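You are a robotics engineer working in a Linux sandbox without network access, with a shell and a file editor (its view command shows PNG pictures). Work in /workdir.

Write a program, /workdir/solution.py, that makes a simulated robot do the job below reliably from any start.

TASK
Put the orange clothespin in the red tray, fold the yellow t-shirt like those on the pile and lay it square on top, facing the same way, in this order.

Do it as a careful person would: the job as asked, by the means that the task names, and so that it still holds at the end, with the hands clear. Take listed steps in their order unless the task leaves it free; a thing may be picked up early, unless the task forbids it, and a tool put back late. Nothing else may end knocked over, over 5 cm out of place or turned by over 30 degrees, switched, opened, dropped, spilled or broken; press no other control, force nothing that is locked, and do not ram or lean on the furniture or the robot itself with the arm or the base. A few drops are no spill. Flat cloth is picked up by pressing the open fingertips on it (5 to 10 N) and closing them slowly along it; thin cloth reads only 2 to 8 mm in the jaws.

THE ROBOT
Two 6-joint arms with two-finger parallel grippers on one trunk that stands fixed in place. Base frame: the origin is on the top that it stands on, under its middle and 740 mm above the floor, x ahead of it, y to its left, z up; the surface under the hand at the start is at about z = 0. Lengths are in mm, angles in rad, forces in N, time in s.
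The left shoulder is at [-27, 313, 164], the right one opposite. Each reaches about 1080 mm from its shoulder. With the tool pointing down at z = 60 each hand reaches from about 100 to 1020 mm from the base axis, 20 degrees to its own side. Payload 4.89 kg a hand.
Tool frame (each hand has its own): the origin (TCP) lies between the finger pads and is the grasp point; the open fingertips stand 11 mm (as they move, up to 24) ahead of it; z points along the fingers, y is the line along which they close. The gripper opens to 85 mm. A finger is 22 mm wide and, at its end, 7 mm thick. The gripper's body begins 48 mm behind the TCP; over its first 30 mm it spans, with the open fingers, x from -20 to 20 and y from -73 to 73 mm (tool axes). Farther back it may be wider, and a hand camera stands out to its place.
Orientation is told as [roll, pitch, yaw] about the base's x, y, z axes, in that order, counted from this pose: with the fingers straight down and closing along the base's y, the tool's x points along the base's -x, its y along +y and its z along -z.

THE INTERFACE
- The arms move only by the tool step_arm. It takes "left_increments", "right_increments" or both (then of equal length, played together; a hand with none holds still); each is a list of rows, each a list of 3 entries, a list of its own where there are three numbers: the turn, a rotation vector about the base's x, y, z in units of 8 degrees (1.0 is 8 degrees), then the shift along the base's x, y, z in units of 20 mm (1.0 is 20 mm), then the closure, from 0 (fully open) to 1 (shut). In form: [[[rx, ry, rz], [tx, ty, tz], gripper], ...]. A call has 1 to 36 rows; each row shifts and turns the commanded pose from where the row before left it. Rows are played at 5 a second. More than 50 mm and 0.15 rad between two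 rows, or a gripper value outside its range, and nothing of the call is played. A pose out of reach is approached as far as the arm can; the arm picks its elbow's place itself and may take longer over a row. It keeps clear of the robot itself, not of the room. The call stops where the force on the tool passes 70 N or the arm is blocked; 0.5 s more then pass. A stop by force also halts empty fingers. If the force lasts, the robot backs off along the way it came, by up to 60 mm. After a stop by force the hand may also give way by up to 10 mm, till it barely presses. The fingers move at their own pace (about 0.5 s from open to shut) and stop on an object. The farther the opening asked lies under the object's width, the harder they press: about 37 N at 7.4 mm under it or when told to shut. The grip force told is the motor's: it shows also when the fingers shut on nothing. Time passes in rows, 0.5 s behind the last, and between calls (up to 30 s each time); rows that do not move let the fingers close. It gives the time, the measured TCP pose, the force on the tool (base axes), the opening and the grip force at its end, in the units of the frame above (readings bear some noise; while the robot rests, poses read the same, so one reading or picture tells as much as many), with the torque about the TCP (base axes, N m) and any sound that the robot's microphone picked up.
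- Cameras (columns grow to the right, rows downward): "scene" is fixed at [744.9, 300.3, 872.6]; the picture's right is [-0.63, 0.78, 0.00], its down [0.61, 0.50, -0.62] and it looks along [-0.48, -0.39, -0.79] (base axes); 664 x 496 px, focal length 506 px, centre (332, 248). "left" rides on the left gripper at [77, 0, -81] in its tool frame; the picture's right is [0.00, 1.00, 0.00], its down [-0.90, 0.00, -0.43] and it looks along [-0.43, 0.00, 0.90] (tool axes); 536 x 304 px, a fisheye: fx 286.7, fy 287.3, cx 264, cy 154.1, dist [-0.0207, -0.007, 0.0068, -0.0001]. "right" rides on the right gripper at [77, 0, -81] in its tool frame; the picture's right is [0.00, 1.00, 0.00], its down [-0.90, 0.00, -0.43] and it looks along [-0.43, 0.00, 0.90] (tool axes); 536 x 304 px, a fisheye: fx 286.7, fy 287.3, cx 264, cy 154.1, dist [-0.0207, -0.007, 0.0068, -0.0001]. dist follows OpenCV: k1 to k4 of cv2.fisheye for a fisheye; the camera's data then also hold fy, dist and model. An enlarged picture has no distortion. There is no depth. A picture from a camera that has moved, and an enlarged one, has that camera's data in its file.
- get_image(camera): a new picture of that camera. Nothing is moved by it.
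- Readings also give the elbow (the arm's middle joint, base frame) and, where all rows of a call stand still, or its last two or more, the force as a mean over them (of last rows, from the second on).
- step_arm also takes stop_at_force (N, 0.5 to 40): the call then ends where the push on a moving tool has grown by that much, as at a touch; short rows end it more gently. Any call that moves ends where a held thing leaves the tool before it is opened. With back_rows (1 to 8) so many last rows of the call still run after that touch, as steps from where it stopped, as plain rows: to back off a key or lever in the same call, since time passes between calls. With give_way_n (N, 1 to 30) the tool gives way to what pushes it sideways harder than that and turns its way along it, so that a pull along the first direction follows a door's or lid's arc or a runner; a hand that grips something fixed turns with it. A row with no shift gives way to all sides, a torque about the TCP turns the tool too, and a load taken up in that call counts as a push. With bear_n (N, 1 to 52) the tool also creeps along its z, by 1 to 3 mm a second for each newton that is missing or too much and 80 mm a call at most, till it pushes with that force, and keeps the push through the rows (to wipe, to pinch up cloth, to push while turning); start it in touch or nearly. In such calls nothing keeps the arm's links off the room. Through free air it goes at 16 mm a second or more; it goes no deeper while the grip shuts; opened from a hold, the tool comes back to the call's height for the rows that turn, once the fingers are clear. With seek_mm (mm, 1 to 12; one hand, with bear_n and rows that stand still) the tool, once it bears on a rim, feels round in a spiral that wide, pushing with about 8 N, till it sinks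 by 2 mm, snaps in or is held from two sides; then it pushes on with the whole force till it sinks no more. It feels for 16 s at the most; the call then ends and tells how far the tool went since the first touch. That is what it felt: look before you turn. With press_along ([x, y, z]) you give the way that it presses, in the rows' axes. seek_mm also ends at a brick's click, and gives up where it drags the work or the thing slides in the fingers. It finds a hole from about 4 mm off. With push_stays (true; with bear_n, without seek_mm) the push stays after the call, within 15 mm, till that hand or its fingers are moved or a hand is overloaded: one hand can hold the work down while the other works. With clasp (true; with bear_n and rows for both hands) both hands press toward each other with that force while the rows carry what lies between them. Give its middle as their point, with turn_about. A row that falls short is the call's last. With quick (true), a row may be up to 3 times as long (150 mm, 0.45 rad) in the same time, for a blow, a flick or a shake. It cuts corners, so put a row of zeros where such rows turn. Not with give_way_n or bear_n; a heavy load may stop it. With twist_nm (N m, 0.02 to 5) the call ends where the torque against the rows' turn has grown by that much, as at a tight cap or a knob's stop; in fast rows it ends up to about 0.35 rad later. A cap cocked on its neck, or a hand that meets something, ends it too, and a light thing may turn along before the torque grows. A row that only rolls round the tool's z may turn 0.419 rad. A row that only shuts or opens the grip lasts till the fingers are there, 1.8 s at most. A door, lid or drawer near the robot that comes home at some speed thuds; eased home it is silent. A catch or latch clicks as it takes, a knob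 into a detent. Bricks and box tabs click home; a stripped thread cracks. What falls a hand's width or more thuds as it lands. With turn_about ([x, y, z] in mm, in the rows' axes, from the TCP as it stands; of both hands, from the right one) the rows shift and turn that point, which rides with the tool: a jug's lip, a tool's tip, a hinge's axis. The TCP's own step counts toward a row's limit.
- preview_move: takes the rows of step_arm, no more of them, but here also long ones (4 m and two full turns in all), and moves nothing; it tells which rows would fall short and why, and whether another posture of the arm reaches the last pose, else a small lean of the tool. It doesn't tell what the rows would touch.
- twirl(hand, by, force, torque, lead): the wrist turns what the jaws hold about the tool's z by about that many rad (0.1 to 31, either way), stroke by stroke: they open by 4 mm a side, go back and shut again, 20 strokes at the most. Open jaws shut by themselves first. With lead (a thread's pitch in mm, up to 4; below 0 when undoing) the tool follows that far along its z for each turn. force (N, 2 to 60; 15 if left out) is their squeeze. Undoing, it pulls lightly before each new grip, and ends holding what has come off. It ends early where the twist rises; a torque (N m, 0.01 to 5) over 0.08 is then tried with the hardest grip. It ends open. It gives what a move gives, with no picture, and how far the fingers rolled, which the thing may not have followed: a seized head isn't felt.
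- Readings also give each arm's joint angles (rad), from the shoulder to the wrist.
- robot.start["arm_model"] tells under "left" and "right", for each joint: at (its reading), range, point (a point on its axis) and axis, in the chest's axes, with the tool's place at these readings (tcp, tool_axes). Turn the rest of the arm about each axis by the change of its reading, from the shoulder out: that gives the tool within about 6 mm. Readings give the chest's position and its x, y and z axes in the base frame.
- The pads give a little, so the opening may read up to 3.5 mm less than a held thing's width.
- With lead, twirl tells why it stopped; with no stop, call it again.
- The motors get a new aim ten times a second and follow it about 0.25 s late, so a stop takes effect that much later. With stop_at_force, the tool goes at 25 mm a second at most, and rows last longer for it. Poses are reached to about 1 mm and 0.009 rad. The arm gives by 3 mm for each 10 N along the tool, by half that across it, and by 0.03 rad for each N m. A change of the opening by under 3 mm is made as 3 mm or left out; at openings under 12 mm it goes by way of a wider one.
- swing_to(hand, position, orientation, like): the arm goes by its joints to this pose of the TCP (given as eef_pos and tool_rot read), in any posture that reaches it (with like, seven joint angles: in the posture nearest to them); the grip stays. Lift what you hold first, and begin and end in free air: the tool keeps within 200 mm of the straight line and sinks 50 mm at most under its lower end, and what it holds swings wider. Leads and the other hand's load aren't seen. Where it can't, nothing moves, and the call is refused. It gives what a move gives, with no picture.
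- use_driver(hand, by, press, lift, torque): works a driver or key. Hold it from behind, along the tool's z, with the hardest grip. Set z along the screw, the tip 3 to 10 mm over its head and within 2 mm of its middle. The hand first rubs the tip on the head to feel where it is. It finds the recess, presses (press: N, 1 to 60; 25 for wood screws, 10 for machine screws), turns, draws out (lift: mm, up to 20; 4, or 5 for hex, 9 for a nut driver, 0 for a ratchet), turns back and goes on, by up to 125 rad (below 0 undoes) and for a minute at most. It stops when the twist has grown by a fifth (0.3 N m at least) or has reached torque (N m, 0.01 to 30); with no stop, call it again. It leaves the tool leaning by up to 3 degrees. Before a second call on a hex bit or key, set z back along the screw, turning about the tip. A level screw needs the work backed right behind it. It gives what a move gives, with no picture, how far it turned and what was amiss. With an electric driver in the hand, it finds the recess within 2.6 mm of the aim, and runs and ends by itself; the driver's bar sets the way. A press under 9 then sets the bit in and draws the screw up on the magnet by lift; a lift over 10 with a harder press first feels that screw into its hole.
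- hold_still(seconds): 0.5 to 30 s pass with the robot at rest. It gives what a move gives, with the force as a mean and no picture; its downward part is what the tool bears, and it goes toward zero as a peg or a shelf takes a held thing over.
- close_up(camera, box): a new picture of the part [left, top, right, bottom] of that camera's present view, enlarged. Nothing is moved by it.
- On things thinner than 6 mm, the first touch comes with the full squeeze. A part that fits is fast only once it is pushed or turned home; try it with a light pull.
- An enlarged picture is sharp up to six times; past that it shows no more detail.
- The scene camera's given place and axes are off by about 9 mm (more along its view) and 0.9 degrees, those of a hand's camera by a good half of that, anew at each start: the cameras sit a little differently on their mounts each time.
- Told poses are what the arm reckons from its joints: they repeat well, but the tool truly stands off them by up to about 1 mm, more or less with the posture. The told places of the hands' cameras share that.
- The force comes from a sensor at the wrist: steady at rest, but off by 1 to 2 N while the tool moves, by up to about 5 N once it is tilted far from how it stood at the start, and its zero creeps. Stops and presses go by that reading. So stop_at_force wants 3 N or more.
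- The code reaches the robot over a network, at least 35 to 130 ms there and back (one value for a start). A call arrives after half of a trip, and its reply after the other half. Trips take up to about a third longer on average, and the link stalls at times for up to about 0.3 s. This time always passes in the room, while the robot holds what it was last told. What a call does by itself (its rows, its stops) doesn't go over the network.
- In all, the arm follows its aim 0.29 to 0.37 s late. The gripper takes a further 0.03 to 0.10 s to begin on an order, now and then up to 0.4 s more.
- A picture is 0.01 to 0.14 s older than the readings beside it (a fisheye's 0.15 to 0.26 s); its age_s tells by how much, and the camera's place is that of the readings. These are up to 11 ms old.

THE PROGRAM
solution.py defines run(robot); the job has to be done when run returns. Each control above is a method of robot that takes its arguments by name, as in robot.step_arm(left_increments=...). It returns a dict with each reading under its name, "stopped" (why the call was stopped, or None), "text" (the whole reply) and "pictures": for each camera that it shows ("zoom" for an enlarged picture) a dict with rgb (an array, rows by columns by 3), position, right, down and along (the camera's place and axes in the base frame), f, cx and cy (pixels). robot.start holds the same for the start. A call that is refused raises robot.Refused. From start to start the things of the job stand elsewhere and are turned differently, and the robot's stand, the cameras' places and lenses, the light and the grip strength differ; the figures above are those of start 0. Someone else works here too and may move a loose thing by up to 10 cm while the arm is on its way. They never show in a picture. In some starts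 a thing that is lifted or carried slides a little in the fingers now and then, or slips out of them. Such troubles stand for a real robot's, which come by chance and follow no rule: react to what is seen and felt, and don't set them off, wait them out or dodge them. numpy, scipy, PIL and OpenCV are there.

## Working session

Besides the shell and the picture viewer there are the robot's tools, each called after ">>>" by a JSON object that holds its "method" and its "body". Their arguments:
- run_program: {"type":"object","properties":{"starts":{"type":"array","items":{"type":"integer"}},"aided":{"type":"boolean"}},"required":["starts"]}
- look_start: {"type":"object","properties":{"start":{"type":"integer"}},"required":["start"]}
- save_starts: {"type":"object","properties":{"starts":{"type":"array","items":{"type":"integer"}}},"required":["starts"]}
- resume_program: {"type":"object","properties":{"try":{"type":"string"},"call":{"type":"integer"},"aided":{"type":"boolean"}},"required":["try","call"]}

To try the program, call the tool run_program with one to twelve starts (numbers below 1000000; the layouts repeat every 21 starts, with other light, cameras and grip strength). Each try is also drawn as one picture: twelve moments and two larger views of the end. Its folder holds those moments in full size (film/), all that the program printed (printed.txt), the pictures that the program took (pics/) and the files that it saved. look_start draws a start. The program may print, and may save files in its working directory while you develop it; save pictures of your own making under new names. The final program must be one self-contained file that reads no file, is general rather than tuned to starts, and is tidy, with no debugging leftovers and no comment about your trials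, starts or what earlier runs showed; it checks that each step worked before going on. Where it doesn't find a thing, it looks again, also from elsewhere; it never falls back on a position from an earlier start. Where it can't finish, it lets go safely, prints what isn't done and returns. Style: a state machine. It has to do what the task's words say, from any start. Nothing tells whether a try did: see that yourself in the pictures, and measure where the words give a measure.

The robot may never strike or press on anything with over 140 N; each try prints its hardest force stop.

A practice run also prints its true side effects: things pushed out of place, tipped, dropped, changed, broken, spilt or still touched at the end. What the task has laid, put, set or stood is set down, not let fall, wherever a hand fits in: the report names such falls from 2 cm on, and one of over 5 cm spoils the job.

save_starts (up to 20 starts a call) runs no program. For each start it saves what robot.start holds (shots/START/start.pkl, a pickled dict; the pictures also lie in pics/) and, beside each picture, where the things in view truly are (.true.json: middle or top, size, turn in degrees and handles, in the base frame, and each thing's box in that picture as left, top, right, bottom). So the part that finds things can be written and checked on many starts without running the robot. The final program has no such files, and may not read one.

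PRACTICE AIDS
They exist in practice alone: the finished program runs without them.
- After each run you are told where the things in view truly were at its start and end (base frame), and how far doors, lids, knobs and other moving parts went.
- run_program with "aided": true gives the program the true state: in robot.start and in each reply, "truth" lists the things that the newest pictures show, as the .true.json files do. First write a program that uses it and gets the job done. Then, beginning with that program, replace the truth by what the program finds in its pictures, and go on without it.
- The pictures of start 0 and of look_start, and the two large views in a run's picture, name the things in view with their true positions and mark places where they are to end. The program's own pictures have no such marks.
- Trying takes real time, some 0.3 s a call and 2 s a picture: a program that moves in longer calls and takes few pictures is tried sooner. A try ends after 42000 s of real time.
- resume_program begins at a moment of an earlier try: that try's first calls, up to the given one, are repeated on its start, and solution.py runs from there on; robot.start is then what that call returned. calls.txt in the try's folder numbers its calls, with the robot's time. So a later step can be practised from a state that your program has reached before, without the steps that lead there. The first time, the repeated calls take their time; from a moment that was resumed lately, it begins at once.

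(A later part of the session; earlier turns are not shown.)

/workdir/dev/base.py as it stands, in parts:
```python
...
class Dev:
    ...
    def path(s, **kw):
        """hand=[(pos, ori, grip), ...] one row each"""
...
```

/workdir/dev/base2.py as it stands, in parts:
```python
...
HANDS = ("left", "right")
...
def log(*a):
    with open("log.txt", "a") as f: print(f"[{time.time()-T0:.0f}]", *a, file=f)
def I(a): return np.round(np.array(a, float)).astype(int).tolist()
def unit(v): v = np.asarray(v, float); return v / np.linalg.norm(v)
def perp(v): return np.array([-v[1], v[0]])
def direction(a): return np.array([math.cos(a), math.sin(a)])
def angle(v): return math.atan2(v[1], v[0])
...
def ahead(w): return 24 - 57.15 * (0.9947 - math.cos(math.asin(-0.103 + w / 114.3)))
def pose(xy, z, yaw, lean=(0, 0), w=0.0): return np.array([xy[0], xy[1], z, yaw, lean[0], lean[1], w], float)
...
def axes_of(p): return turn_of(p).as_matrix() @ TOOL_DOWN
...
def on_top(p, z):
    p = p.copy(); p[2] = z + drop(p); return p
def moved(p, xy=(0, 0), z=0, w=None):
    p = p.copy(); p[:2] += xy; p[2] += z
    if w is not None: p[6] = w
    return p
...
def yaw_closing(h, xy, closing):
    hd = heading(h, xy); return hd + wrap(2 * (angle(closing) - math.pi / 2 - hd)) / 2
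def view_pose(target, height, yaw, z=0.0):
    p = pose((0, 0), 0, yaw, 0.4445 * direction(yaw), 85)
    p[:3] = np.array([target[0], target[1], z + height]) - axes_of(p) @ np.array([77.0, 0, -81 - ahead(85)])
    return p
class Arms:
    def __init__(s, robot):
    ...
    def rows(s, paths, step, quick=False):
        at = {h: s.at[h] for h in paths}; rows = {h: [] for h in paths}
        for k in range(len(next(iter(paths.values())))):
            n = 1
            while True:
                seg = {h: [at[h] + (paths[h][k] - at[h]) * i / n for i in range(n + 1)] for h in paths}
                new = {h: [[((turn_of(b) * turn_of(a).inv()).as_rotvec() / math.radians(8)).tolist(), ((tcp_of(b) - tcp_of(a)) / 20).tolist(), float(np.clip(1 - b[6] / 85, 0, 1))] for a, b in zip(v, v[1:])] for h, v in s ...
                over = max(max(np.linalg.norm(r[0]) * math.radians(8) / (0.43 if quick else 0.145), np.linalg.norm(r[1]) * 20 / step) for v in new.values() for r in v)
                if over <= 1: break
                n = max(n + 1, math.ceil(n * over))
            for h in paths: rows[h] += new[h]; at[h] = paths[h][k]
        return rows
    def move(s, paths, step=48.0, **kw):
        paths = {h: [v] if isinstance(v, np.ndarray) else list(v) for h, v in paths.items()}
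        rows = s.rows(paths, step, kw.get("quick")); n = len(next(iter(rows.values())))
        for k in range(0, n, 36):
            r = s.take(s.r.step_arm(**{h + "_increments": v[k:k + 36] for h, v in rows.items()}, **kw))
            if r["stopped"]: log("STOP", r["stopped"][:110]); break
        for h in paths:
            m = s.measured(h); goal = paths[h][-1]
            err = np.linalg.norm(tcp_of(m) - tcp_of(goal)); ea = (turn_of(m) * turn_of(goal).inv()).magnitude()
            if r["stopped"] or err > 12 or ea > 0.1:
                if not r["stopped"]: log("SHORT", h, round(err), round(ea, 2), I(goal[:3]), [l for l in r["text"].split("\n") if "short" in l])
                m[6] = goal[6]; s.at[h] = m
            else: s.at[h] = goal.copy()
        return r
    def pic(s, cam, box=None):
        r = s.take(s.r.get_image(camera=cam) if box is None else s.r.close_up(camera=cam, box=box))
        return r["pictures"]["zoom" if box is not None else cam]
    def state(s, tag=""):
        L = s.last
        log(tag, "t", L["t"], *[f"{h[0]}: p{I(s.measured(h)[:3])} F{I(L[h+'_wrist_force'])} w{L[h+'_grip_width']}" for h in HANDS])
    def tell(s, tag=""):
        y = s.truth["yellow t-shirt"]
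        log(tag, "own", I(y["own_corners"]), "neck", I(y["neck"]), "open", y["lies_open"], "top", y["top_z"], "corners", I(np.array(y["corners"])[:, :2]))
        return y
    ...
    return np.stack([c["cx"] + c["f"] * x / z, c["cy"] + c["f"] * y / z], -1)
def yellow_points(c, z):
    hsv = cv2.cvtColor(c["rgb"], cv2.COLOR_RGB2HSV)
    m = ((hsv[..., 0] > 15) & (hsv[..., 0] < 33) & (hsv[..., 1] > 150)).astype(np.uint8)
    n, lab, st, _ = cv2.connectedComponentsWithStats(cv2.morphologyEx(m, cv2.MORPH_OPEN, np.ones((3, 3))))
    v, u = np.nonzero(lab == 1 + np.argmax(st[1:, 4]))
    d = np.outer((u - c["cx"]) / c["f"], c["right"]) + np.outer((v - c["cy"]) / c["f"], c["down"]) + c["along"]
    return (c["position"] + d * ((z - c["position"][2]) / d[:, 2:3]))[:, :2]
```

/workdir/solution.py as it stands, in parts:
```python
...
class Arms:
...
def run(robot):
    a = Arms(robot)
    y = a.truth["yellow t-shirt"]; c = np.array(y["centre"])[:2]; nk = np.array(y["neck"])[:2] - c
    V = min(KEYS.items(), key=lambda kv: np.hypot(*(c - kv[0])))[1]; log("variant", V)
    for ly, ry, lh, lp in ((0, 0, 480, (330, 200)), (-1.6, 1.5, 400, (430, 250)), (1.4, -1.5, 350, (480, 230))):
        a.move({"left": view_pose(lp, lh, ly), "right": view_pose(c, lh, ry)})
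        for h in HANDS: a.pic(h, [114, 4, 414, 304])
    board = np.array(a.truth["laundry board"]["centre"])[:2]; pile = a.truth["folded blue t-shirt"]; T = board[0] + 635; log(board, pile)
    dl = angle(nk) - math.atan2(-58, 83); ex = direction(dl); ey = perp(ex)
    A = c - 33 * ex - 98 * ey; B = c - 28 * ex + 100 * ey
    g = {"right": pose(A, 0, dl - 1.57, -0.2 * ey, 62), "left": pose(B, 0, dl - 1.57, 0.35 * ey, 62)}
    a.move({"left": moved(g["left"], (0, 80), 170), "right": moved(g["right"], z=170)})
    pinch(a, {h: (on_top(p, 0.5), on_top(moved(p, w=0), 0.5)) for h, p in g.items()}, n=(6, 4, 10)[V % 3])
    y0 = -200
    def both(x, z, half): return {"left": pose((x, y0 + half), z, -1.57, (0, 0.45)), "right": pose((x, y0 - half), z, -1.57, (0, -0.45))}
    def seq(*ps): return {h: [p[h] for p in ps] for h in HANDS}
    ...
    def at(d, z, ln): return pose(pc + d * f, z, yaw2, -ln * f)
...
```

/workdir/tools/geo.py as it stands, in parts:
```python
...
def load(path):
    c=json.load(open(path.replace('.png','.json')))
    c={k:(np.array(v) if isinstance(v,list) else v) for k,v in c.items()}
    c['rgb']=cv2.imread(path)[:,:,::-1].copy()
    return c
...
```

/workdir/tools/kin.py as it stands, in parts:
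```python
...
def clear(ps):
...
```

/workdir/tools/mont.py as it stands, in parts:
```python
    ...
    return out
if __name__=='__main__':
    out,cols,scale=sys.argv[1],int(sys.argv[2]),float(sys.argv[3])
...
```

View /workdir/view/a.png

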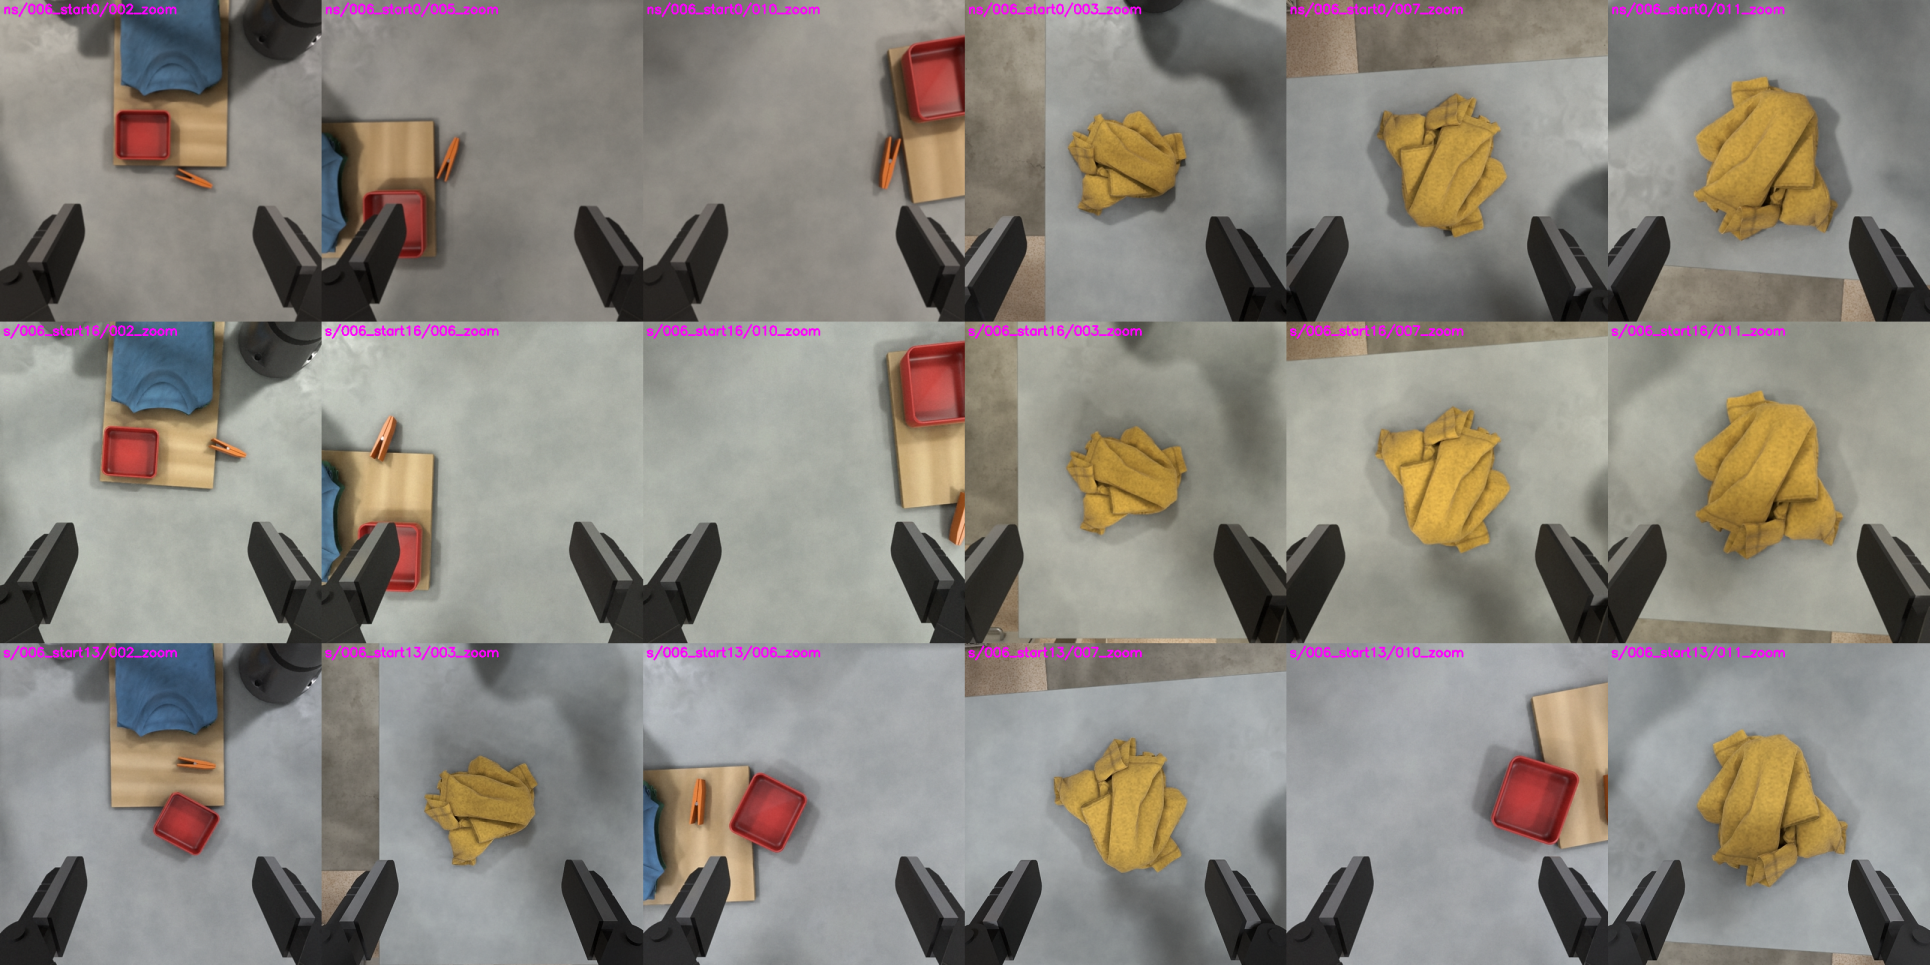

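```bash
cd /workdir && python3 - <<'E'
s=open('dev/base2.py').read()
s=s.replace('''def view_pose(target, height, yaw, z=0.0):
    p = pose((0, 0), 0, yaw, 0.4445 * direction(yaw), 85)
    p[:3] = np.array([target[0], target[1], z + height]) - axes_of(p) @ np.array([77.0, 0, -81 - ahead(85)])
    return p
''','''def view_pose(target, height, yaw, tilt=0.0):
    p = pose((0, 0), 0, yaw, (0.4445 - tilt) * direction(yaw), 85)
    eye = np.asarray(target)[:2] - height * math.tan(tilt) * direction(yaw)
    p[:3] = np.array([*eye, height]) - axes_of(p) @ np.array([77.0, 0, -81 - ahead(85)])
    return p
''')
s=s.replace('''    def pic(s, cam''','''    def go(s, paths):
        """fast move through free air, ending at rest"""
        paths = {h: [v] if isinstance(v, np.ndarray) else list(v) for h, v in paths.items()}
        return s.move({h: v + [v[-1]] * 3 for h, v in paths.items()}, step=95, quick=True)
    def pic(s, cam''').replace("(0.43 if quick","(0.3 if quick").replace('if "short" in l]','if "short" in l][:1]')
open('dev/base2.py','w').write(s)
E
cat > dev/e5.py <<'E'
KEYS = {(505,-483):0, (496,-462):1, (513,-473):2, (496,-509):3, (493,-485):4, (502,-462):5, (474,-429):6, (461,-454):7, (425,-478):8, (334,-436):9, (445,-511):10, (480,-428):11}
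BOX = [114, 4, 414, 304]
def pinch(a, grips, n=4, press=2.0):
    """grips: hand -> (open pose, shut pose), both at touch height"""
    a.move({h: [moved(g[0], z=40), moved(g[0], z=12), moved(g[0], z=3), moved(g[0], z=-press), moved(g[0], z=-press)] for h, g in grips.items()}, step=40); a.state(" down")
    a.move({h: [moved(g[0] + (g[1] - g[0]) * k / n, z=-press + 0.3 * (k % 2)) for k in range(1, n + 1)] + [moved(g[1], z=-press + 0.4)] for h, g in grips.items()}); a.state(" shut")
def edge_grip(h, inner, out, w, yaw, lean=(0, 0), z=1.0, still=1.0):
    return (on_top(pose(inner + out * w / 2, 0, yaw, lean, w), z), on_top(pose(inner + out * w / 2 * (1 - still), 0, yaw, lean, 0), z))
def survey(a, at, height, yaw, tilt=0.15):
    a.go({"left": [moved(a.at["left"], (0, 20), 90), pose((480, 380), 300, 0, w=85)], "right": [moved(a.at["right"], z=90), view_pose(at, height, yaw, tilt)]})
    return a.pic("right", BOX)
def seq(*ps): return {h: [p[h] for p in ps] for h in HANDS}
def run(robot):
    a = Arms(robot)
    y = a.truth["yellow t-shirt"]; c = np.array(y["centre"])[:2]; nk = np.array(y["neck"])[:2] - c
    V = min(KEYS.items(), key=lambda kv: np.hypot(*(c - kv[0])))[1]; HF, G, LAY = V % 2, V // 2 % 3, V // 6; log("variant", V, "half", HF, "grip", G, "lay", LAY)
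    a.go({"left": [moved(a.at["left"], z=60), view_pose((300, 220), 560, 0)], "right": [moved(a.at["right"], z=60), view_pose((430, -330), 560, 0)]})
    for h in HANDS: a.pic(h)
    lp = np.array(a.truth["red tray"]["centre"])[:2]; lp[0] = max(lp[0], 290)
    for ly, ry, hh, tilt in ((0, 0, 450, 0), (1.4, 1.5, 340, 0.44), (-0.3, -0.2, 320, 0.1), (-1.6, -1.6, 340, 0.44)):
        a.go({"left": view_pose(lp, hh, ly, tilt), "right": view_pose(c, hh, ry, tilt)})
        for h in HANDS: a.pic(h, BOX)
    board = np.array(a.truth["laundry board"]["centre"])[:2]; T = board[0] + 635
    pile_view = view_pose(board - (55, 0), 470, -math.pi)
    a.go({"left": [view_pose(board + (60, -30), 470, -2.3), pile_view], "right": [view_pose(c, 300, -1.6)] * 2}); a.pic("left", BOX); a.pic("right", BOX)
    pile = a.truth["folded blue t-shirt"]; log(board, pile)
    a.go({"left": [view_pose(board + (60, -30), 470, -2.3), pose((400, -50), 300, -1.57, w=62)]})
    dl = angle(nk) - math.atan2(-58, 83); ex = direction(dl); ey = perp(ex)
    A = c - 33 * ex - 98 * ey; B = c - 28 * ex + 100 * ey
    g = {"right": pose(A, 0, dl - 1.57, -0.2 * ey, 62), "left": pose(B, 0, dl - 1.57, 0.35 * ey, 62)}
    a.go({"left": moved(g["left"], (0, 40), 130), "right": moved(g["right"], z=130)})
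    pinch(a, {h: (on_top(p, 0.5), on_top(moved(p, w=0), 0.5)) for h, p in g.items()})
    y0 = -200
    def both(x, z, half): return {"left": pose((x, y0 + half), z, -1.57, (0, 0.45)), "right": pose((x, y0 - half), z, -1.57, (0, -0.45))}
    x1 = 690
    a.move(seq({h: moved(a.at[h], z=60) for h in HANDS}, both(520, 400, 150), both(560, 400, 200))); a.state("up")
    a.move(seq(both(x1 - 60, 390, 228), both(x1, 300, 228), both(x1 - 340, 15, 228))); a.state("laid")
    a.move({h: [moved(a.at[h], w=45), moved(a.at[h], z=1, w=45), moved(a.at[h], (0, s * 30), 50, 45)] for h, s in zip(HANDS, (1, -1))})
    survey(a, np.array([x1 - 210, y0]), 560, 0); y = a.tell("S1")
    # hem lay
    own = np.array(y["own_corners"])[:, :2]; hem = sorted(own[:2], key=lambda p: -p[1]); v = unit(hem[0] - hem[1]); u = -perp(v)
    if np.linalg.norm(hem[0] - hem[1]) < 250: log("bad S1"); return
    g = {h: edge_grip(h, p - 22 * u - s * 13 * v, u, 36, angle(u) - s * math.pi / 2) for h, p, s in zip(HANDS, hem, (1, -1))}
    g["right"] = edge_grip("right", hem[1] - 22 * u + 13 * v, u, 36, angle(u) - math.pi / 2)
    a.go({h: moved(g[h][0], z=110) for h in HANDS}); pinch(a, g)
    half = np.linalg.norm(a.at["left"][:2] - a.at["right"][:2]) / 2 + 2; mid = (a.at["left"][:2] + a.at["right"][:2]) / 2
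    def hb(c, z, phi, ln): return {h: pose(c + s * half * perp(direction(phi)), z, phi - math.pi / 2, ln * direction(phi)) for h, s in zip(HANDS, (1, -1))}
    p0 = angle(u); phi = math.radians(45); u2 = direction(phi)
    H = np.array([T - 150, 60.0 if T > 720 else 150.0]); S = H - (H @ u2 + 22) * u2
    a.move(seq(hb(mid - 60 * u, 120, p0, 0), hb(mid - 230 * u, 270, p0, 0), hb(mid - 320 * u, 390, p0, 0.1), hb(mid - 320 * u, 465, p0, 0.2))); a.state("hang"); a.pic("scene"); a.tell("hang")
    a.move(seq(hb(S, 465, phi, 0.3)), step=25); a.tell("turned")
    if LAY == 0: a.move(seq(hb(S + 35 * u2, 415, phi, 0.3), hb(H - 25 * u2, 35, phi, 0.3), hb(H, 13, phi, 0.3)), step=40)
    else: a.move(seq(hb(S + 110 * u2, 370, phi, 0.3), hb(S + 200 * u2, 300, phi, 0.3), hb(H - 10 * u2, 35, phi, 0.3), hb(H, 13, phi, 0.3)), step=48)
    a.state("laid")
    a.move({h: [moved(a.at[h], w=30), moved(a.at[h], z=1, w=30), moved(a.at[h], 22 * u2, 40, 30)] for h in HANDS})
    mid = H - 200 * u2
    survey(a, mid, 580, phi); y = a.tell("S2")
    own = np.array(y["own_corners"])[:, :2]; neck = np.array(y["neck"])[:2]; hc = own[:2].mean(0); u = unit(hc - neck); v = perp(u)
    log("len", np.linalg.norm(hc - neck).round(), "own uv", I((own - neck) @ np.array([u, v]).T))
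    if y["lies_open"] < 0.8: log("bad S2"); return
    E = 88
    for s in (1, -1):
        own = np.array(a.truth["yellow t-shirt"]["own_corners"])[:, :2]
        if s == 1: idx = (np.argmax(own[:2] @ v), 2 + np.argmax(own[2:] @ v))
        else: idx = (1 - idx[0], 5 - idx[1])
        out = s * v
        pts = {"left": own[idx[0]] - 18 * u - 20 * out, "right": own[idx[1]] + 4 * u - 28 * out}
        g = {h: edge_grip(h, p, out, 36, yaw_closing(h, p, out)) for h, p in pts.items()}
        a.go({h: moved(g[h][0], z=120) for h in HANDS}); pinch(a, g)
        paths = {}
        for h, p in pts.items():
            r = (p - neck) @ out - E - 3; cen = p - r * out
            paths[h] = [pose(cen + r * math.cos(t) * out, 3 + 0.88 * r * math.sin(t) + 9 * t / math.pi, g[h][0][3], -0.3 * out * t / math.pi) for t in np.linspace(0, math.pi, 11)[1:]]
        a.move(paths); a.state("folded")
        a.move({h: [moved(a.at[h], -8 * out, 2, w=22), moved(a.at[h], -9 * out, 3, w=24), moved(a.at[h], -30 * out, 45, 24)] for h in HANDS})
        cam = survey(a, mid, 540, phi, 0.1); y = a.tell("side")
        P = (yellow_points(cam, 5) - neck) @ np.array([u, v]).T
        log("widths", [I(np.percentile(P[np.abs(P[:, 0] - k) < 10, 1], [0, 100])) for k in (40, 130, 220, 310, 380)], "u", I(np.percentile(P[:, 0], [0, 100])))
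    # half fold
    own = np.array(y["own_corners"])[:, :2]; neck = np.array(y["neck"])[:2]; uh = ((own[:2] - neck) @ u).mean(); top = -18; side = E - 21
    def two(f): return {h: f(h, s) for h, s in zip(HANDS, (1, -1))}
    yaws = two(lambda h, s: angle(u) - s * math.pi / 2)
    if HF == 0: start, end, e, w, edge = uh - 24, top + 15 + 24 + 15, u, 40, top + 10
    else: start, end, e, w, edge = top + 45, uh + 12 - 45 - 10, -u, 48, uh + 4
    pts = two(lambda h, s: neck + start * u + s * side * v)
    g = two(lambda h, s: edge_grip(h, pts[h], e, w, yaws[h], 0.15 * s * v, z=2.5))
    a.go({h: moved(g[h][0], z=120) for h in HANDS}); pinch(a, g, press=2.5)
    r = abs(start - end) / 2
    a.move(two(lambda h, s: [pose(pts[h] - r * (1 - math.cos(t)) * e, 5 + 0.85 * r * math.sin(t) + 18 * t / math.pi, yaws[h], 0.15 * s * v - 0.3 * e * t / math.pi) for t in np.linspace(0, math.pi, 14)[1:]])); a.state("half")
    a.move({h: [moved(a.at[h], -6 * e, 2, w=26), moved(a.at[h], -7 * e, 3, w=28), moved(a.at[h], -22 * e, 45, 28)] for h in HANDS})
    cam = survey(a, neck + (100, 310)[HF] * u, 420, phi, 0.05); y = a.tell("half")
    P = (yellow_points(cam, 15) - neck) @ np.array([u, v]).T
    log("u", I(np.percentile(P[:, 0], [0, 100])), "v", I(np.percentile(P[:, 1], [0, 100])), "own", I((np.array(y["own_corners"])[:, :2] - neck) @ np.array([u, v]).T), "neck", I((np.array(y["neck"])[:2] - neck) @ np.array([u, v]).T))
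    # take by the collar-end corners
    e = -e; pmax = (0.5, 0.33)[HF]
    def jaw(h, s, d, w, pitch, z):
        p = on_top(pose((0, 0), 0, yaws[h], pitch * e + (-0.15 if h == "left" else -0.3) * v, w), z)
        p[:2] = neck + edge * u + s * side * v + (d - w / 2 * math.cos(pitch)) * e; return p
    if G == 0: st = [(14, 54, 0.15)] + [(-40 + w, w, 0.15) for w in (43, 32, 21, 10, 0, 0)]
    elif G == 1: st = [(14, 60, pmax), (-12, 60, pmax)] + [(-12 - 5 * i, w, pmax) for i, w in enumerate((48, 36, 24, 12, 0, 0))]
    else: st = [(14, 54, 0.1)] + [(-40 + w, w, min(pmax, math.asin(5 / max(w, 9)))) for w in (45, 36, 27, 18, 9, 0, 0)]
    ps = two(lambda h, s: [jaw(h, s, *k, -0.7) for k in st])
    a.go({h: moved(ps[h][0], z=120) for h in HANDS})
    a.move({h: [moved(ps[h][0], z=z) for z in (40, 12, 3, 0, 0)] for h in HANDS}, step=40); a.state("at edge")
    a.move({h: ps[h][1:] for h in HANDS}, step=16); a.state("gripped")
    c0 = neck + edge * u - 40 * e; half = side + 2
    pc = np.array(pile["centre"])[:2]; f = direction(math.radians(pile["yaw"] + 90)); f = f if f[0] > 0 else -f
    def hold(c, z, phi, rl, rr, pl, pr):
        d = direction(phi); n = perp(d)
        return {"left": pose(c + half * n, z, phi - math.pi / 2, pl * d - rl * n), "right": pose(c - half * n, z, phi + math.pi / 2, pr * d - rr * n)}
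    pu = angle(u); pf = angle(f); k = e @ u
    a.move(seq(hold(c0 - 30 * e, 90, pu, .15, .3, .2 * k, .2 * k), hold(c0 - 140 * e, 210, pu, .15, .3, 0, 0), hold(c0 - 150 * e, 290, pu, .15, .3, 0, 0)), step=40); a.state("lifted"); a.pic("scene"); a.tell("lifted")
    def over(d, z):
        pr = max(0.75, math.asin(min(0.93, (135 - pc[0] - d * f[0]) / 266)))
        return hold(pc + d * f, z, pf, 0.42, 0.08, 0.0, pr)
    a.move(seq(hold(np.array([330.0, 130.0]), 300, pf + 0.2, .25, .3, 0, .3), over(60, 300), over(-118, 285)), step=36); a.pic("scene"); a.state("over"); a.tell("over")
    a.move(seq(over(-105, 245), over(-20, 175), over(35, 120), over(76, 76)), step=25); a.state("placed"); a.pic("scene"); a.tell("placed")
    a.move({h: [moved(a.at[h], 5 * f, 3, 28), moved(a.at[h], 6 * f, 4, 30), moved(a.at[h], 40 * f, 35, 30), moved(a.at[h], 60 * f, 100, 30)] for h in HANDS}, step=30)
    a.go({"right": [moved(a.at["right"], (120, -120), 60), view_pose(pc + (0, 0), 260, 2.5, 0.85)], "left": [moved(a.at["left"], z=100), view_pose(pc + (120, 30), 470, -2.3)]})
    a.go({"left": pile_view})
    a.pic("left", BOX); a.pic("right", [164, 54, 364, 254]); a.pic("scene"); y = a.tell("end"); a.state("end")
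    log("in pile frame: corners", I((np.array(y["corners"])[:, :2] - pc) @ np.array([f, perp(f)]).T), "neck", I((np.array(y["neck"])[:2] - pc) @ np.array([f, perp(f)]).T))
E
cat > tools/dry.py <<'E'
"""dry run of an aided experiment with ideal truth: prints the tightest clearances per move"""
import sys,os;sys.path.insert(0,'/workdir/tools')
import kin,numpy as np,math,pickle
src=open('/workdir/solution.py').read();G={};exec(src,G)
os.chdir('/tmp')
class R: pass
def dry(c,board,verbose=False):
    A=G['Arms'];r=R();r.start=pickle.load(open('/workdir/shots/0/start.pkl','rb'));st={'n':0}
    T=board[0]+635;H=np.array([T-150,60. if T>720 else 150.]);u=kin.direction(.785);v=kin.perp(u);nk=H-390*u
    flat=lambda e:[[*(nk+410*u+e*v),0],[*(nk+410*u-e*v),0],[*(nk+90*u+235*v),0],[*(nk+90*u-235*v),0]]
    def take(s,rr):
        if not s.truth: s.truth={'yellow t-shirt':dict(centre=[*c,0],neck=[c[0]+83,c[1]-58,0]),'red tray':dict(centre=[board[0]+130,160,0]),'laundry board':dict(centre=[*board,0]),'folded blue t-shirt':dict(centre=[board[0]-55,board[1],0],yaw=-90)}
    def tell(s,tag=''):
        y=dict(own_corners=[[600,-38,0],[600,-362,0],[350,0,0],[350,-400,0]] if tag=='S1' else flat(162),neck=[*nk,0],lies_open=1,corners=flat(162));s.truth['yellow t-shirt']=y;return y
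    def move(s,paths,step=48.,**kw):
        paths={h:[v] if isinstance(v,np.ndarray) else list(v) for h,v in paths.items()}
        n=len(next(iter(s.rows(paths,step,kw.get('quick')).values())));st['n']+=n*0.2+0.6;worst={}
        for k in range(len(next(iter(paths.values())))):
            a=dict(s.at);b={**a,**{h:v[k] for h,v in paths.items()}}
            for t in (.25,.5,.75,1):
                ps={h:a[h]+(b[h]-a[h])*t for h in a};o,K=kin.clear(ps)
                if 'IK' in o: worst['IK']=(-1,o['IK'],[kin.I(ps[h][:3]) for h in o['IK']]);continue
                for h in ps: o[h[0]+'j6']=(round(175-abs(math.degrees(ps[h][3]-K[h]['hd']))),);o[h[0]+'D']=(816-o[h[0]+'D'],)
                for kk,vv in o.items():
                    if 'hd' not in kk and vv[0]<15 and (kk not in worst or vv<worst[kk]): worst[kk]=vv
            s.at=b
        fr=sys._getframe(1)
        while fr.f_code.co_name!='run': fr=fr.f_back
        if worst: print('  line',fr.f_lineno-src[:src.index('KEYS')].count('\n'),worst)
    A.take=take;A.tell=tell;A.move=move;A.pic=lambda *a:None;A.state=lambda *a:None
    G['yellow_points']=lambda c,z:np.random.rand(9000,2)*900-300;G['log']=lambda *a:None
    G['run'](r);print('  sim time',round(st['n']))
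if __name__=='__main__':
    for c,b in (((505,-483),(160,205)),((496,-462),(156,181)),((513,-473),(141,213)),((496,-509),(160,205)),((334,-436),(35,215))):
        print(c,b);dry(c,b)
E
cat dev/base2.py dev/e5.py > solution.py; python3 tools/dry.py
```

```text
(505, -483) (160, 205)
  line 57 {'rD': (4,), 'IK': (-1, ['right'], [[767, -31, 143]])}
  sim time 111
(496, -462) (156, 181)
  line 57 {'rD': (1,)}
  sim time 111
(513, -473) (141, 213)
  line 57 {'rD': (13,)}
  line 103 {'arms': (-11, 'w3', 'w2')}
  line 104 {'arms': (-11, 'w3', 'w2')}
  line 105 {'arms': (-9, 'w3', 'w2')}
  line 112 {'arms': (6, 'w3', 'w2')}
  sim time 111
(496, -509) (160, 205)
  line 57 {'rD': (4,), 'IK': (-1, ['right'], [[767, -31, 143]])}
  line 103 {'rD': (6,)}
  line 104 {'rD': (11,)}
  sim time 112
(334, -436) (35, 215)
  line 25 {'lpole': (8, 'w3')}
  line 27 {'lpole': (8, 'w3')}
  line 51 {'lpole': (4, 'cam')}
  line 116 {'rpole': (11, 'cam')}
  line 117 {'rpole': (9, 'cam')}
  sim time 111
```

```bash
cd /workdir && python3 - <<'E'
s=open('dev/e5.py').read()
s=s.replace("hb(S, 465, phi, 0.3)","hb(S, 465, phi, 0.5)").replace("hb(S + 35 * u2, 415, phi, 0.3), hb(H - 25 * u2, 35, phi, 0.3), hb(H, 13, phi, 0.3)","hb(S + 35 * u2, 415, phi, 0.5), hb(H - 25 * u2, 35, phi, 0.25), hb(H, 13, phi, 0.2)")
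s=s.replace("hb(S + 110 * u2, 370, phi, 0.3), hb(S + 200 * u2, 300, phi, 0.3), hb(H - 10 * u2, 35, phi, 0.3), hb(H, 13, phi, 0.3)","hb(S + 110 * u2, 370, phi, 0.5), hb(S + 200 * u2, 300, phi, 0.4), hb(H - 10 * u2, 35, phi, 0.25), hb(H, 13, phi, 0.2)")
s=s.replace("T - 150, 60.0","T - 155, 60.0").replace('(-0.15 if h == "left" else -0.3)','(-0.05 if h == "left" else -0.33)').replace("pu, .15, .3","pu, .05, .33").replace("pf + 0.2, .25, .3, 0, .3","pf + 0.2, .15, .3, 0, .45")
s=s.replace("pile_view = view_pose(board - (55, 0), 470, -math.pi)","pile_view = view_pose(board - (55, 0), 470, -math.pi)").replace("view_pose(board + (60, -30), 470, -2.3)","view_pose((230, 200), 470, -2.3)")
open('dev/e5.py','w').write(s)
E
sed -i 's/T-150,60/T-155,60/' tools/dry.py; cat dev/base2.py dev/e5.py > solution.py; python3 tools/dry.py
```

```text
(505, -483) (160, 205)
  sim time 111
(496, -462) (156, 181)
  sim time 111
(513, -473) (141, 213)
  sim time 111
(496, -509) (160, 205)
  line 103 {'rD': (8,)}
  line 104 {'rD': (14,)}
  sim time 112
(334, -436) (35, 215)
  line 51 {'lpole': (12, 'cam')}
  line 116 {'rpole': (11, 'cam')}
  line 117 {'rpole': (9, 'cam')}
  sim time 111
```

>>> {"method": "run_program", "body": {"starts": [1,3,5,9,11,17,13,10,0,4,2,16], "aided": true}}

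```text
start 1: the program ran to its end; ended at 128 s after 73 calls; force stops 0; side effects: none; picture: runs/007_start1/film.png
truly, at the start (base frame, mm): orange clothespin middle [332.0, 258.0, 19.0], turned -35.0 degrees; red tray inside top [286.0, 151.0, 15.0], turned -89.0 degrees; yellow t-shirt middle [505.0, -483.0, 28.0], its own corners (two of the hem, then the upper outer ends) [[441.0, -474.0, 2.0], [481.0, -557.0, 2.0], [514.0, -580.0, 1.0], [451.0, -408.0, 1.0]], the middle of its top edge [607.0, -490.0, 2.0], 21% lying open; red tray middle [286.0, 151.0, 26.0], turned -89.0 degrees
truly, at the end (base frame, mm): orange clothespin middle [332.0, 258.0, 19.0], turned -35.0 degrees; red tray inside top [286.0, 151.0, 15.0], turned -89.0 degrees; yellow t-shirt middle [106.0, 146.0, 64.0], its own corners (two of the hem, then the upper outer ends) [[172.0, 296.0, 34.0], [195.0, 172.0, 79.0], [98.0, 72.0, 61.0], [82.0, 132.0, 55.0]], the middle of its top edge [155.0, 63.0, 7.0], 28% lying open; red tray middle [286.0, 151.0, 26.0], turned -89.0 degrees; folded blue t-shirt middle [102.0, 195.0, 42.0], turned -88.0 degrees; laundry board middle [157.0, 199.0, 6.0], turned -89.0 degrees; folded green t-shirt middle [100.0, 199.0, 21.0], turned -90.0 degrees

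start 3: the program ran to its end; ended at 124 s after 73 calls; force stops 0; side effects: none; picture: runs/007_start3/film.png
truly, at the start (base frame, mm): orange clothespin middle [280.0, 365.0, 8.0], turned 152.0 degrees; red tray inside top [318.0, 188.0, 15.0], turned 160.0 degrees; yellow t-shirt middle [496.0, -462.0, 28.0], its own corners (two of the hem, then the upper outer ends) [[431.0, -450.0, 2.0], [468.0, -534.0, 2.0], [501.0, -558.0, 1.0], [444.0, -384.0, 1.0]], the middle of its top edge [597.0, -473.0, 2.0], 20% lying open; canning lid middle [480.0, 680.0, 211.0], turned -10.0 degrees; canning lid middle [380.0, 680.0, 211.0], turned -10.0 degrees; empty can middle [565.0, 670.0, 161.0], turned 10.0 degrees; new apple sauce jar middle [480.0, 680.0, 157.0], turned -10.0 degrees; new plum jam jar middle [380.0, 680.0, 157.0], turned -10.0 degrees; empty can middle [640.0, 670.0, 161.0], turned -30.0 degrees; empty can middle [640.0, 755.0, 161.0], turned 50.0 degrees
truly, at the end (base frame, mm): orange clothespin middle [280.0, 365.0, 8.0], turned 152.0 degrees; red tray inside top [318.0, 188.0, 15.0], turned 160.0 degrees; yellow t-shirt middle [111.0, 180.0, 59.0], its own corners (two of the hem, then the upper outer ends) [[207.0, 311.0, 46.0], [200.0, 178.0, 85.0], [94.0, 80.0, 34.0], [123.0, 136.0, 54.0]], the middle of its top edge [230.0, 159.0, 39.0], 32% lying open; red tray middle [318.0, 188.0, 26.0], turned 160.0 degrees; folded blue t-shirt middle [105.0, 202.0, 42.0], turned -89.0 degrees; laundry board middle [160.0, 205.0, 6.0], turned -90.0 degrees; folded green t-shirt middle [103.0, 205.0, 21.0], turned -91.0 degrees

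start 5: the program ran to its end; ended at 127 s after 73 calls; force stops 0; side effects: none; picture: runs/007_start5/film.png
truly, at the start (base frame, mm): orange clothespin middle [294.0, 262.0, 19.0], turned -108.0 degrees; red tray inside top [288.0, 155.0, 15.0], turned -90.0 degrees; yellow t-shirt middle [513.0, -473.0, 28.0], its own corners (two of the hem, then the upper outer ends) [[451.0, -452.0, 2.0], [475.0, -540.0, 2.0], [505.0, -569.0, 1.0], [473.0, -388.0, 1.0]], the middle of its top edge [612.0, -498.0, 2.0], 21% lying open; red tray middle [288.0, 155.0, 26.0], turned -90.0 degrees
truly, at the end (base frame, mm): orange clothespin middle [294.0, 262.0, 19.0], turned -108.0 degrees; red tray inside top [288.0, 155.0, 15.0], turned -90.0 degrees; yellow t-shirt middle [69.0, 186.0, 61.0], its own corners (two of the hem, then the upper outer ends) [[199.0, 233.0, 70.0], [206.0, 176.0, 72.0], [77.0, 154.0, 87.0], [-58.0, 204.0, -50.0]], the middle of its top edge [95.0, 105.0, 51.0], 36% lying open; red tray middle [288.0, 155.0, 26.0], turned -90.0 degrees; folded blue t-shirt middle [105.0, 202.0, 42.0], turned -89.0 degrees; laundry board middle [160.0, 205.0, 6.0], turned -90.0 degrees; folded green t-shirt middle [103.0, 205.0, 21.0], turned -91.0 degrees

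start 9: the program ran to its end; ended at 126 s after 73 calls; force stops 0; side effects: none; picture: runs/007_start9/film.png
truly, at the start (base frame, mm): orange clothespin middle [353.0, 222.0, 8.0], turned -176.0 degrees; red tray inside top [282.0, 125.0, 15.0], turned -93.0 degrees; yellow t-shirt middle [496.0, -509.0, 28.0], its own corners (two of the hem, then the upper outer ends) [[431.0, -500.0, 2.0], [471.0, -583.0, 2.0], [505.0, -605.0, 1.0], [441.0, -433.0, 1.0]], the middle of its top edge [597.0, -516.0, 2.0], 20% lying open; red tray middle [282.0, 125.0, 26.0], turned -93.0 degrees
truly, at the end (base frame, mm): orange clothespin middle [353.0, 222.0, 8.0], turned -176.0 degrees; red tray inside top [282.0, 125.0, 15.0], turned -93.0 degrees; yellow t-shirt middle [80.0, 157.0, 71.0], its own corners (two of the hem, then the upper outer ends) [[206.0, 208.0, 71.0], [196.0, 143.0, 69.0], [72.0, 143.0, 69.0], [105.0, 135.0, 83.0]], the middle of its top edge [109.0, 84.0, 73.0], 27% lying open; red tray middle [282.0, 125.0, 26.0], turned -93.0 degrees; folded blue t-shirt middle [101.0, 181.0, 42.0], turned -91.0 degrees; laundry board middle [156.0, 181.0, 6.0], turned -93.0 degrees; folded green t-shirt middle [100.0, 182.0, 21.0], turned -94.0 degrees

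start 11: the program ran to its end; ended at 126 s after 73 calls; force stops 0; side effects: none; picture: runs/007_start11/film.png
truly, at the start (base frame, mm): orange clothespin middle [283.0, 317.0, 15.0], turned -129.0 degrees; red tray inside top [309.0, 174.0, 15.0], turned 175.0 degrees; yellow t-shirt middle [493.0, -485.0, 28.0], its own corners (two of the hem, then the upper outer ends) [[428.0, -485.0, 2.0], [479.0, -561.0, 2.0], [516.0, -579.0, 1.0], [428.0, -418.0, 1.0]], the middle of its top edge [595.0, -477.0, 2.0], 21% lying open; red tray middle [309.0, 174.0, 26.0], turned 175.0 degrees
truly, at the end (base frame, mm): orange clothespin middle [283.0, 317.0, 15.0], turned -128.0 degrees; red tray inside top [309.0, 174.0, 15.0], turned 175.0 degrees; yellow t-shirt middle [76.0, 162.0, 72.0], its own corners (two of the hem, then the upper outer ends) [[177.0, 298.0, 39.0], [195.0, 161.0, 77.0], [72.0, 139.0, 87.0], [130.0, 173.0, 56.0]], the middle of its top edge [83.0, 83.0, 49.0], 31% lying open; red tray middle [309.0, 174.0, 26.0], turned 175.0 degrees; folded blue t-shirt middle [104.0, 192.0, 42.0], turned -89.0 degrees; laundry board middle [159.0, 195.0, 6.0], turned -90.0 degrees; folded green t-shirt middle [102.0, 195.0, 21.0], turned -92.0 degrees

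start 17: the program ran to its end; ended at 125 s after 73 calls; force stops 0; side effects: none; picture: runs/007_start17/film.png
truly, at the start (base frame, mm): orange clothespin middle [301.0, 363.0, 8.0], turned -174.0 degrees; red tray inside top [339.0, 190.0, 15.0], turned 85.0 degrees; yellow t-shirt middle [502.0, -462.0, 28.0], its own corners (two of the hem, then the upper outer ends) [[437.0, -458.0, 2.0], [483.0, -537.0, 2.0], [519.0, -557.0, 1.0], [442.0, -391.0, 1.0]], the middle of its top edge [604.0, -461.0, 2.0], 20% lying open; empty can middle [565.0, 670.0, 161.0], turned 10.0 degrees; canning lid middle [480.0, 680.0, 211.0], turned -10.0 degrees; empty can middle [640.0, 670.0, 161.0], turned -30.0 degrees; new apple sauce jar middle [480.0, 680.0, 157.0], turned -10.0 degrees; canning lid middle [380.0, 680.0, 211.0], turned -10.0 degrees; empty can middle [640.0, 755.0, 161.0], turned 50.0 degrees; new plum jam jar middle [380.0, 680.0, 157.0], turned -10.0 degrees
truly, at the end (base frame, mm): orange clothespin middle [301.0, 363.0, 8.0], turned -174.0 degrees; red tray inside top [339.0, 190.0, 15.0], turned 85.0 degrees; yellow t-shirt middle [134.0, 161.0, 61.0], its own corners (two of the hem, then the upper outer ends) [[140.0, 286.0, 16.0], [185.0, 160.0, 85.0], [157.0, 72.0, 12.0], [181.0, 113.0, 54.0]], the middle of its top edge [239.0, 137.0, 14.0], 29% lying open; red tray middle [339.0, 190.0, 26.0], turned 85.0 degrees; folded blue t-shirt middle [104.0, 183.0, 42.0], turned -88.0 degrees; laundry board middle [159.0, 187.0, 6.0], turned -89.0 degrees; folded green t-shirt middle [102.0, 187.0, 21.0], turned -91.0 degrees

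start 13: the program ran to its end; ended at 127 s after 73 calls; force stops 0; side effects: none; picture: runs/007_start13/film.png
truly, at the start (base frame, mm): orange clothespin middle [257.0, 260.0, 19.0], turned 172.0 degrees; red tray inside top [368.0, 240.0, 11.0], turned 62.0 degrees; yellow t-shirt middle [474.0, -429.0, 28.0], its own corners (two of the hem, then the upper outer ends) [[413.0, -406.0, 2.0], [434.0, -495.0, 2.0], [462.0, -525.0, 1.0], [438.0, -343.0, 1.0]], the middle of its top edge [572.0, -458.0, 2.0], 20% lying open; red tray middle [369.0, 240.0, 22.0], turned 62.0 degrees
truly, at the end (base frame, mm): orange clothespin middle [257.0, 260.0, 19.0], turned 172.0 degrees; red tray inside top [367.0, 246.0, 11.0], turned 75.0 degrees; yellow t-shirt middle [117.0, 149.0, 58.0], its own corners (two of the hem, then the upper outer ends) [[191.0, 235.0, 78.0], [182.0, 164.0, 79.0], [124.0, 101.0, 26.0], [123.0, 126.0, 64.0]], the middle of its top edge [220.0, 90.0, 11.0], 29% lying open; folded blue t-shirt middle [98.0, 199.0, 42.0], turned -88.0 degrees; laundry board middle [153.0, 203.0, 6.0], turned -89.0 degrees; folded green t-shirt middle [97.0, 203.0, 21.0], turned -90.0 degrees; red tray middle [368.0, 246.0, 22.0], turned 75.0 degrees

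start 10: the program ran to its end; ended at 122 s after 73 calls; force stops 0; side effects: none; picture: runs/007_start10/film.png
truly, at the start (base frame, mm): orange clothespin middle [345.0, 330.0, 15.0], turned 147.0 degrees; red tray inside top [333.0, 203.0, 15.0], turned 14.0 degrees; yellow t-shirt middle [461.0, -454.0, 28.0], its own corners (two of the hem, then the upper outer ends) [[396.0, -455.0, 2.0], [449.0, -530.0, 2.0], [485.0, -548.0, 1.0], [395.0, -388.0, 1.0]], the middle of its top edge [563.0, -445.0, 2.0], 20% lying open; red tray middle [333.0, 203.0, 26.0], turned 14.0 degrees
truly, at the end (base frame, mm): orange clothespin middle [345.0, 330.0, 15.0], turned 147.0 degrees; red tray inside top [333.0, 203.0, 15.0], turned 14.0 degrees; yellow t-shirt middle [78.0, 187.0, 71.0], its own corners (two of the hem, then the upper outer ends) [[197.0, 224.0, 71.0], [198.0, 172.0, 65.0], [66.0, 155.0, 62.0], [76.0, 176.0, 71.0]], the middle of its top edge [132.0, 140.0, 92.0], 26% lying open; red tray middle [333.0, 203.0, 26.0], turned 14.0 degrees; folded blue t-shirt middle [105.0, 202.0, 42.0], turned -89.0 degrees; laundry board middle [160.0, 205.0, 6.0], turned -90.0 degrees; folded green t-shirt middle [103.0, 205.0, 21.0], turned -91.0 degrees

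start 0: the program ran to its end; ended at 122 s after 73 calls; force stops 0; side effects: none; picture: runs/007_start0/film.png
truly, at the start (base frame, mm): orange clothespin middle [370.0, 253.0, 8.0], turned 159.0 degrees; red tray inside top [288.0, 155.0, 15.0], turned -90.0 degrees; yellow t-shirt middle [425.0, -478.0, 28.0], its own corners (two of the hem, then the upper outer ends) [[374.0, -437.0, 2.0], [365.0, -528.0, 2.0], [383.0, -566.0, 1.0], [416.0, -385.0, 1.0]], the middle of its top edge [508.0, -536.0, 2.0], 20% lying open; red tray middle [288.0, 155.0, 26.0], turned -90.0 degrees
truly, at the end (base frame, mm): orange clothespin middle [370.0, 253.0, 8.0], turned 159.0 degrees; red tray inside top [288.0, 155.0, 15.0], turned -90.0 degrees; yellow t-shirt middle [76.0, 172.0, 72.0], its own corners (two of the hem, then the upper outer ends) [[199.0, 256.0, 90.0], [200.0, 172.0, 66.0], [77.0, 151.0, 79.0], [50.0, 167.0, 54.0]], the middle of its top edge [93.0, 95.0, 62.0], 30% lying open; red tray middle [288.0, 155.0, 26.0], turned -90.0 degrees; folded blue t-shirt middle [105.0, 202.0, 42.0], turned -89.0 degrees; laundry board middle [160.0, 205.0, 6.0], turned -90.0 degrees; folded green t-shirt middle [103.0, 205.0, 21.0], turned -91.0 degrees

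start 4: the program crashed; ended at 3 s after 3 calls; force stops 0; side effects: none; picture: runs/007_start4/film.png
truly, at the start (base frame, mm): orange clothespin middle [188.0, 341.0, 8.0], turned 80.0 degrees; red tray inside top [218.0, 191.0, 15.0], turned 100.0 degrees; yellow t-shirt middle [334.0, -436.0, 28.0], its own corners (two of the hem, then the upper outer ends) [[274.0, -409.0, 2.0], [289.0, -500.0, 2.0], [315.0, -531.0, 1.0], [303.0, -348.0, 1.0]], the middle of its top edge [429.0, -472.0, 2.0], 21% lying open; canning lid middle [380.0, 680.0, 211.0], turned -10.0 degrees; empty can middle [465.0, 670.0, 161.0], turned 10.0 degrees; empty can middle [540.0, 670.0, 161.0], turned -30.0 degrees; canning lid middle [280.0, 680.0, 211.0], turned -10.0 degrees; new apple sauce jar middle [380.0, 680.0, 157.0], turned -10.0 degrees; new plum jam jar middle [280.0, 680.0, 157.0], turned -10.0 degrees; empty can middle [540.0, 755.0, 161.0], turned 50.0 degrees
truly, at the end (base frame, mm): orange clothespin middle [188.0, 341.0, 8.0], turned 80.0 degrees; red tray inside top [218.0, 191.0, 15.0], turned 100.0 degrees; yellow t-shirt middle [334.0, -436.0, 28.0], its own corners (two of the hem, then the upper outer ends) [[274.0, -409.0, 2.0], [289.0, -500.0, 2.0], [315.0, -531.0, 1.0], [303.0, -348.0, 1.0]], the middle of its top edge [429.0, -472.0, 2.0], 21% lying open
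Traceback (most recent call last):
  File "solution.py", line 128, in run
    lp = np.array(a.truth["red tray"]["centre"])[:2]; lp[0] = max(lp[0], 290)
                  ~~~~~~~^^^^^^^^^^^^
KeyError: 'red tray'

start 2: the program ran to its end; ended at 126 s after 73 calls; force stops 0; side effects: none; picture: runs/007_start2/film.png
truly, at the start (base frame, mm): orange clothespin middle [293.0, 303.0, 19.0], turned -105.0 degrees; red tray inside top [263.0, 149.0, 15.0], turned -96.0 degrees; yellow t-shirt middle [445.0, -511.0, 28.0], its own corners (two of the hem, then the upper outer ends) [[392.0, -473.0, 2.0], [390.0, -565.0, 2.0], [409.0, -601.0, 1.0], [431.0, -419.0, 1.0]], the middle of its top edge [532.0, -563.0, 2.0], 21% lying open; canning lid middle [430.0, 630.0, 211.0], turned -10.0 degrees; empty can middle [515.0, 620.0, 161.0], turned 10.0 degrees; canning lid middle [330.0, 630.0, 211.0], turned -10.0 degrees; new apple sauce jar middle [430.0, 630.0, 157.0], turned -10.0 degrees; empty can middle [590.0, 620.0, 161.0], turned -30.0 degrees; new plum jam jar middle [330.0, 630.0, 157.0], turned -10.0 degrees; empty can middle [590.0, 705.0, 161.0], turned 50.0 degrees; jar sealer pump middle [185.0, 750.0, 256.0], slid to -0.0 (shut 0.0, open 40.0)
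truly, at the end (base frame, mm): orange clothespin middle [293.0, 303.0, 19.0], turned -105.0 degrees; red tray inside top [263.0, 149.0, 15.0], turned -96.0 degrees; yellow t-shirt middle [96.0, 176.0, 66.0], its own corners (two of the hem, then the upper outer ends) [[177.0, 235.0, 67.0], [175.0, 182.0, 79.0], [136.0, 154.0, 65.0], [60.0, 144.0, 72.0]], the middle of its top edge [145.0, 92.0, 2.0], 25% lying open; red tray middle [263.0, 149.0, 26.0], turned -96.0 degrees; laundry board middle [141.0, 213.0, 6.0], turned -96.0 degrees; folded blue t-shirt middle [86.0, 216.0, 42.0], turned -95.0 degrees; folded green t-shirt middle [84.0, 215.0, 21.0], turned -98.0 degrees
truly, parts that move: jar sealer pump slides from 0 (shut) to 40 (open) mm: -0 at the start, -0 to -0 on the way, -0 at the end; jar sealer head slides from 0 (shut) to 36 (open) mm: 0.2 at the start, 0.2 to 0.2 on the way, 0.2 at the end

start 16: the program ran to its end; ended at 122 s after 73 calls; force stops 0; side effects: none; picture: runs/007_start16/film.png
truly, at the start (base frame, mm): orange clothespin middle [276.0, 321.0, 15.0], turned 161.0 degrees; red tray inside top [283.0, 139.0, 15.0], turned -94.0 degrees; yellow t-shirt middle [480.0, -428.0, 28.0], its own corners (two of the hem, then the upper outer ends) [[427.0, -390.0, 2.0], [424.0, -481.0, 2.0], [444.0, -517.0, 1.0], [466.0, -335.0, 1.0]], the middle of its top edge [567.0, -481.0, 2.0], 20% lying open; red tray middle [283.0, 139.0, 26.0], turned -94.0 degrees
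truly, at the end (base frame, mm): orange clothespin middle [276.0, 322.0, 15.0], turned 161.0 degrees; red tray inside top [283.0, 139.0, 15.0], turned -94.0 degrees; yellow t-shirt middle [64.0, 174.0, 68.0], its own corners (two of the hem, then the upper outer ends) [[206.0, 218.0, 68.0], [195.0, 157.0, 77.0], [69.0, 154.0, 70.0], [22.0, 199.0, 60.0]], the middle of its top edge [76.0, 89.0, 65.0], 31% lying open; red tray middle [283.0, 139.0, 26.0], turned -94.0 degrees; folded blue t-shirt middle [104.0, 198.0, 42.0], turned -93.0 degrees; laundry board middle [159.0, 197.0, 6.0], turned -94.0 degrees; folded green t-shirt middle [102.0, 198.0, 21.0], turned -95.0 degrees
```

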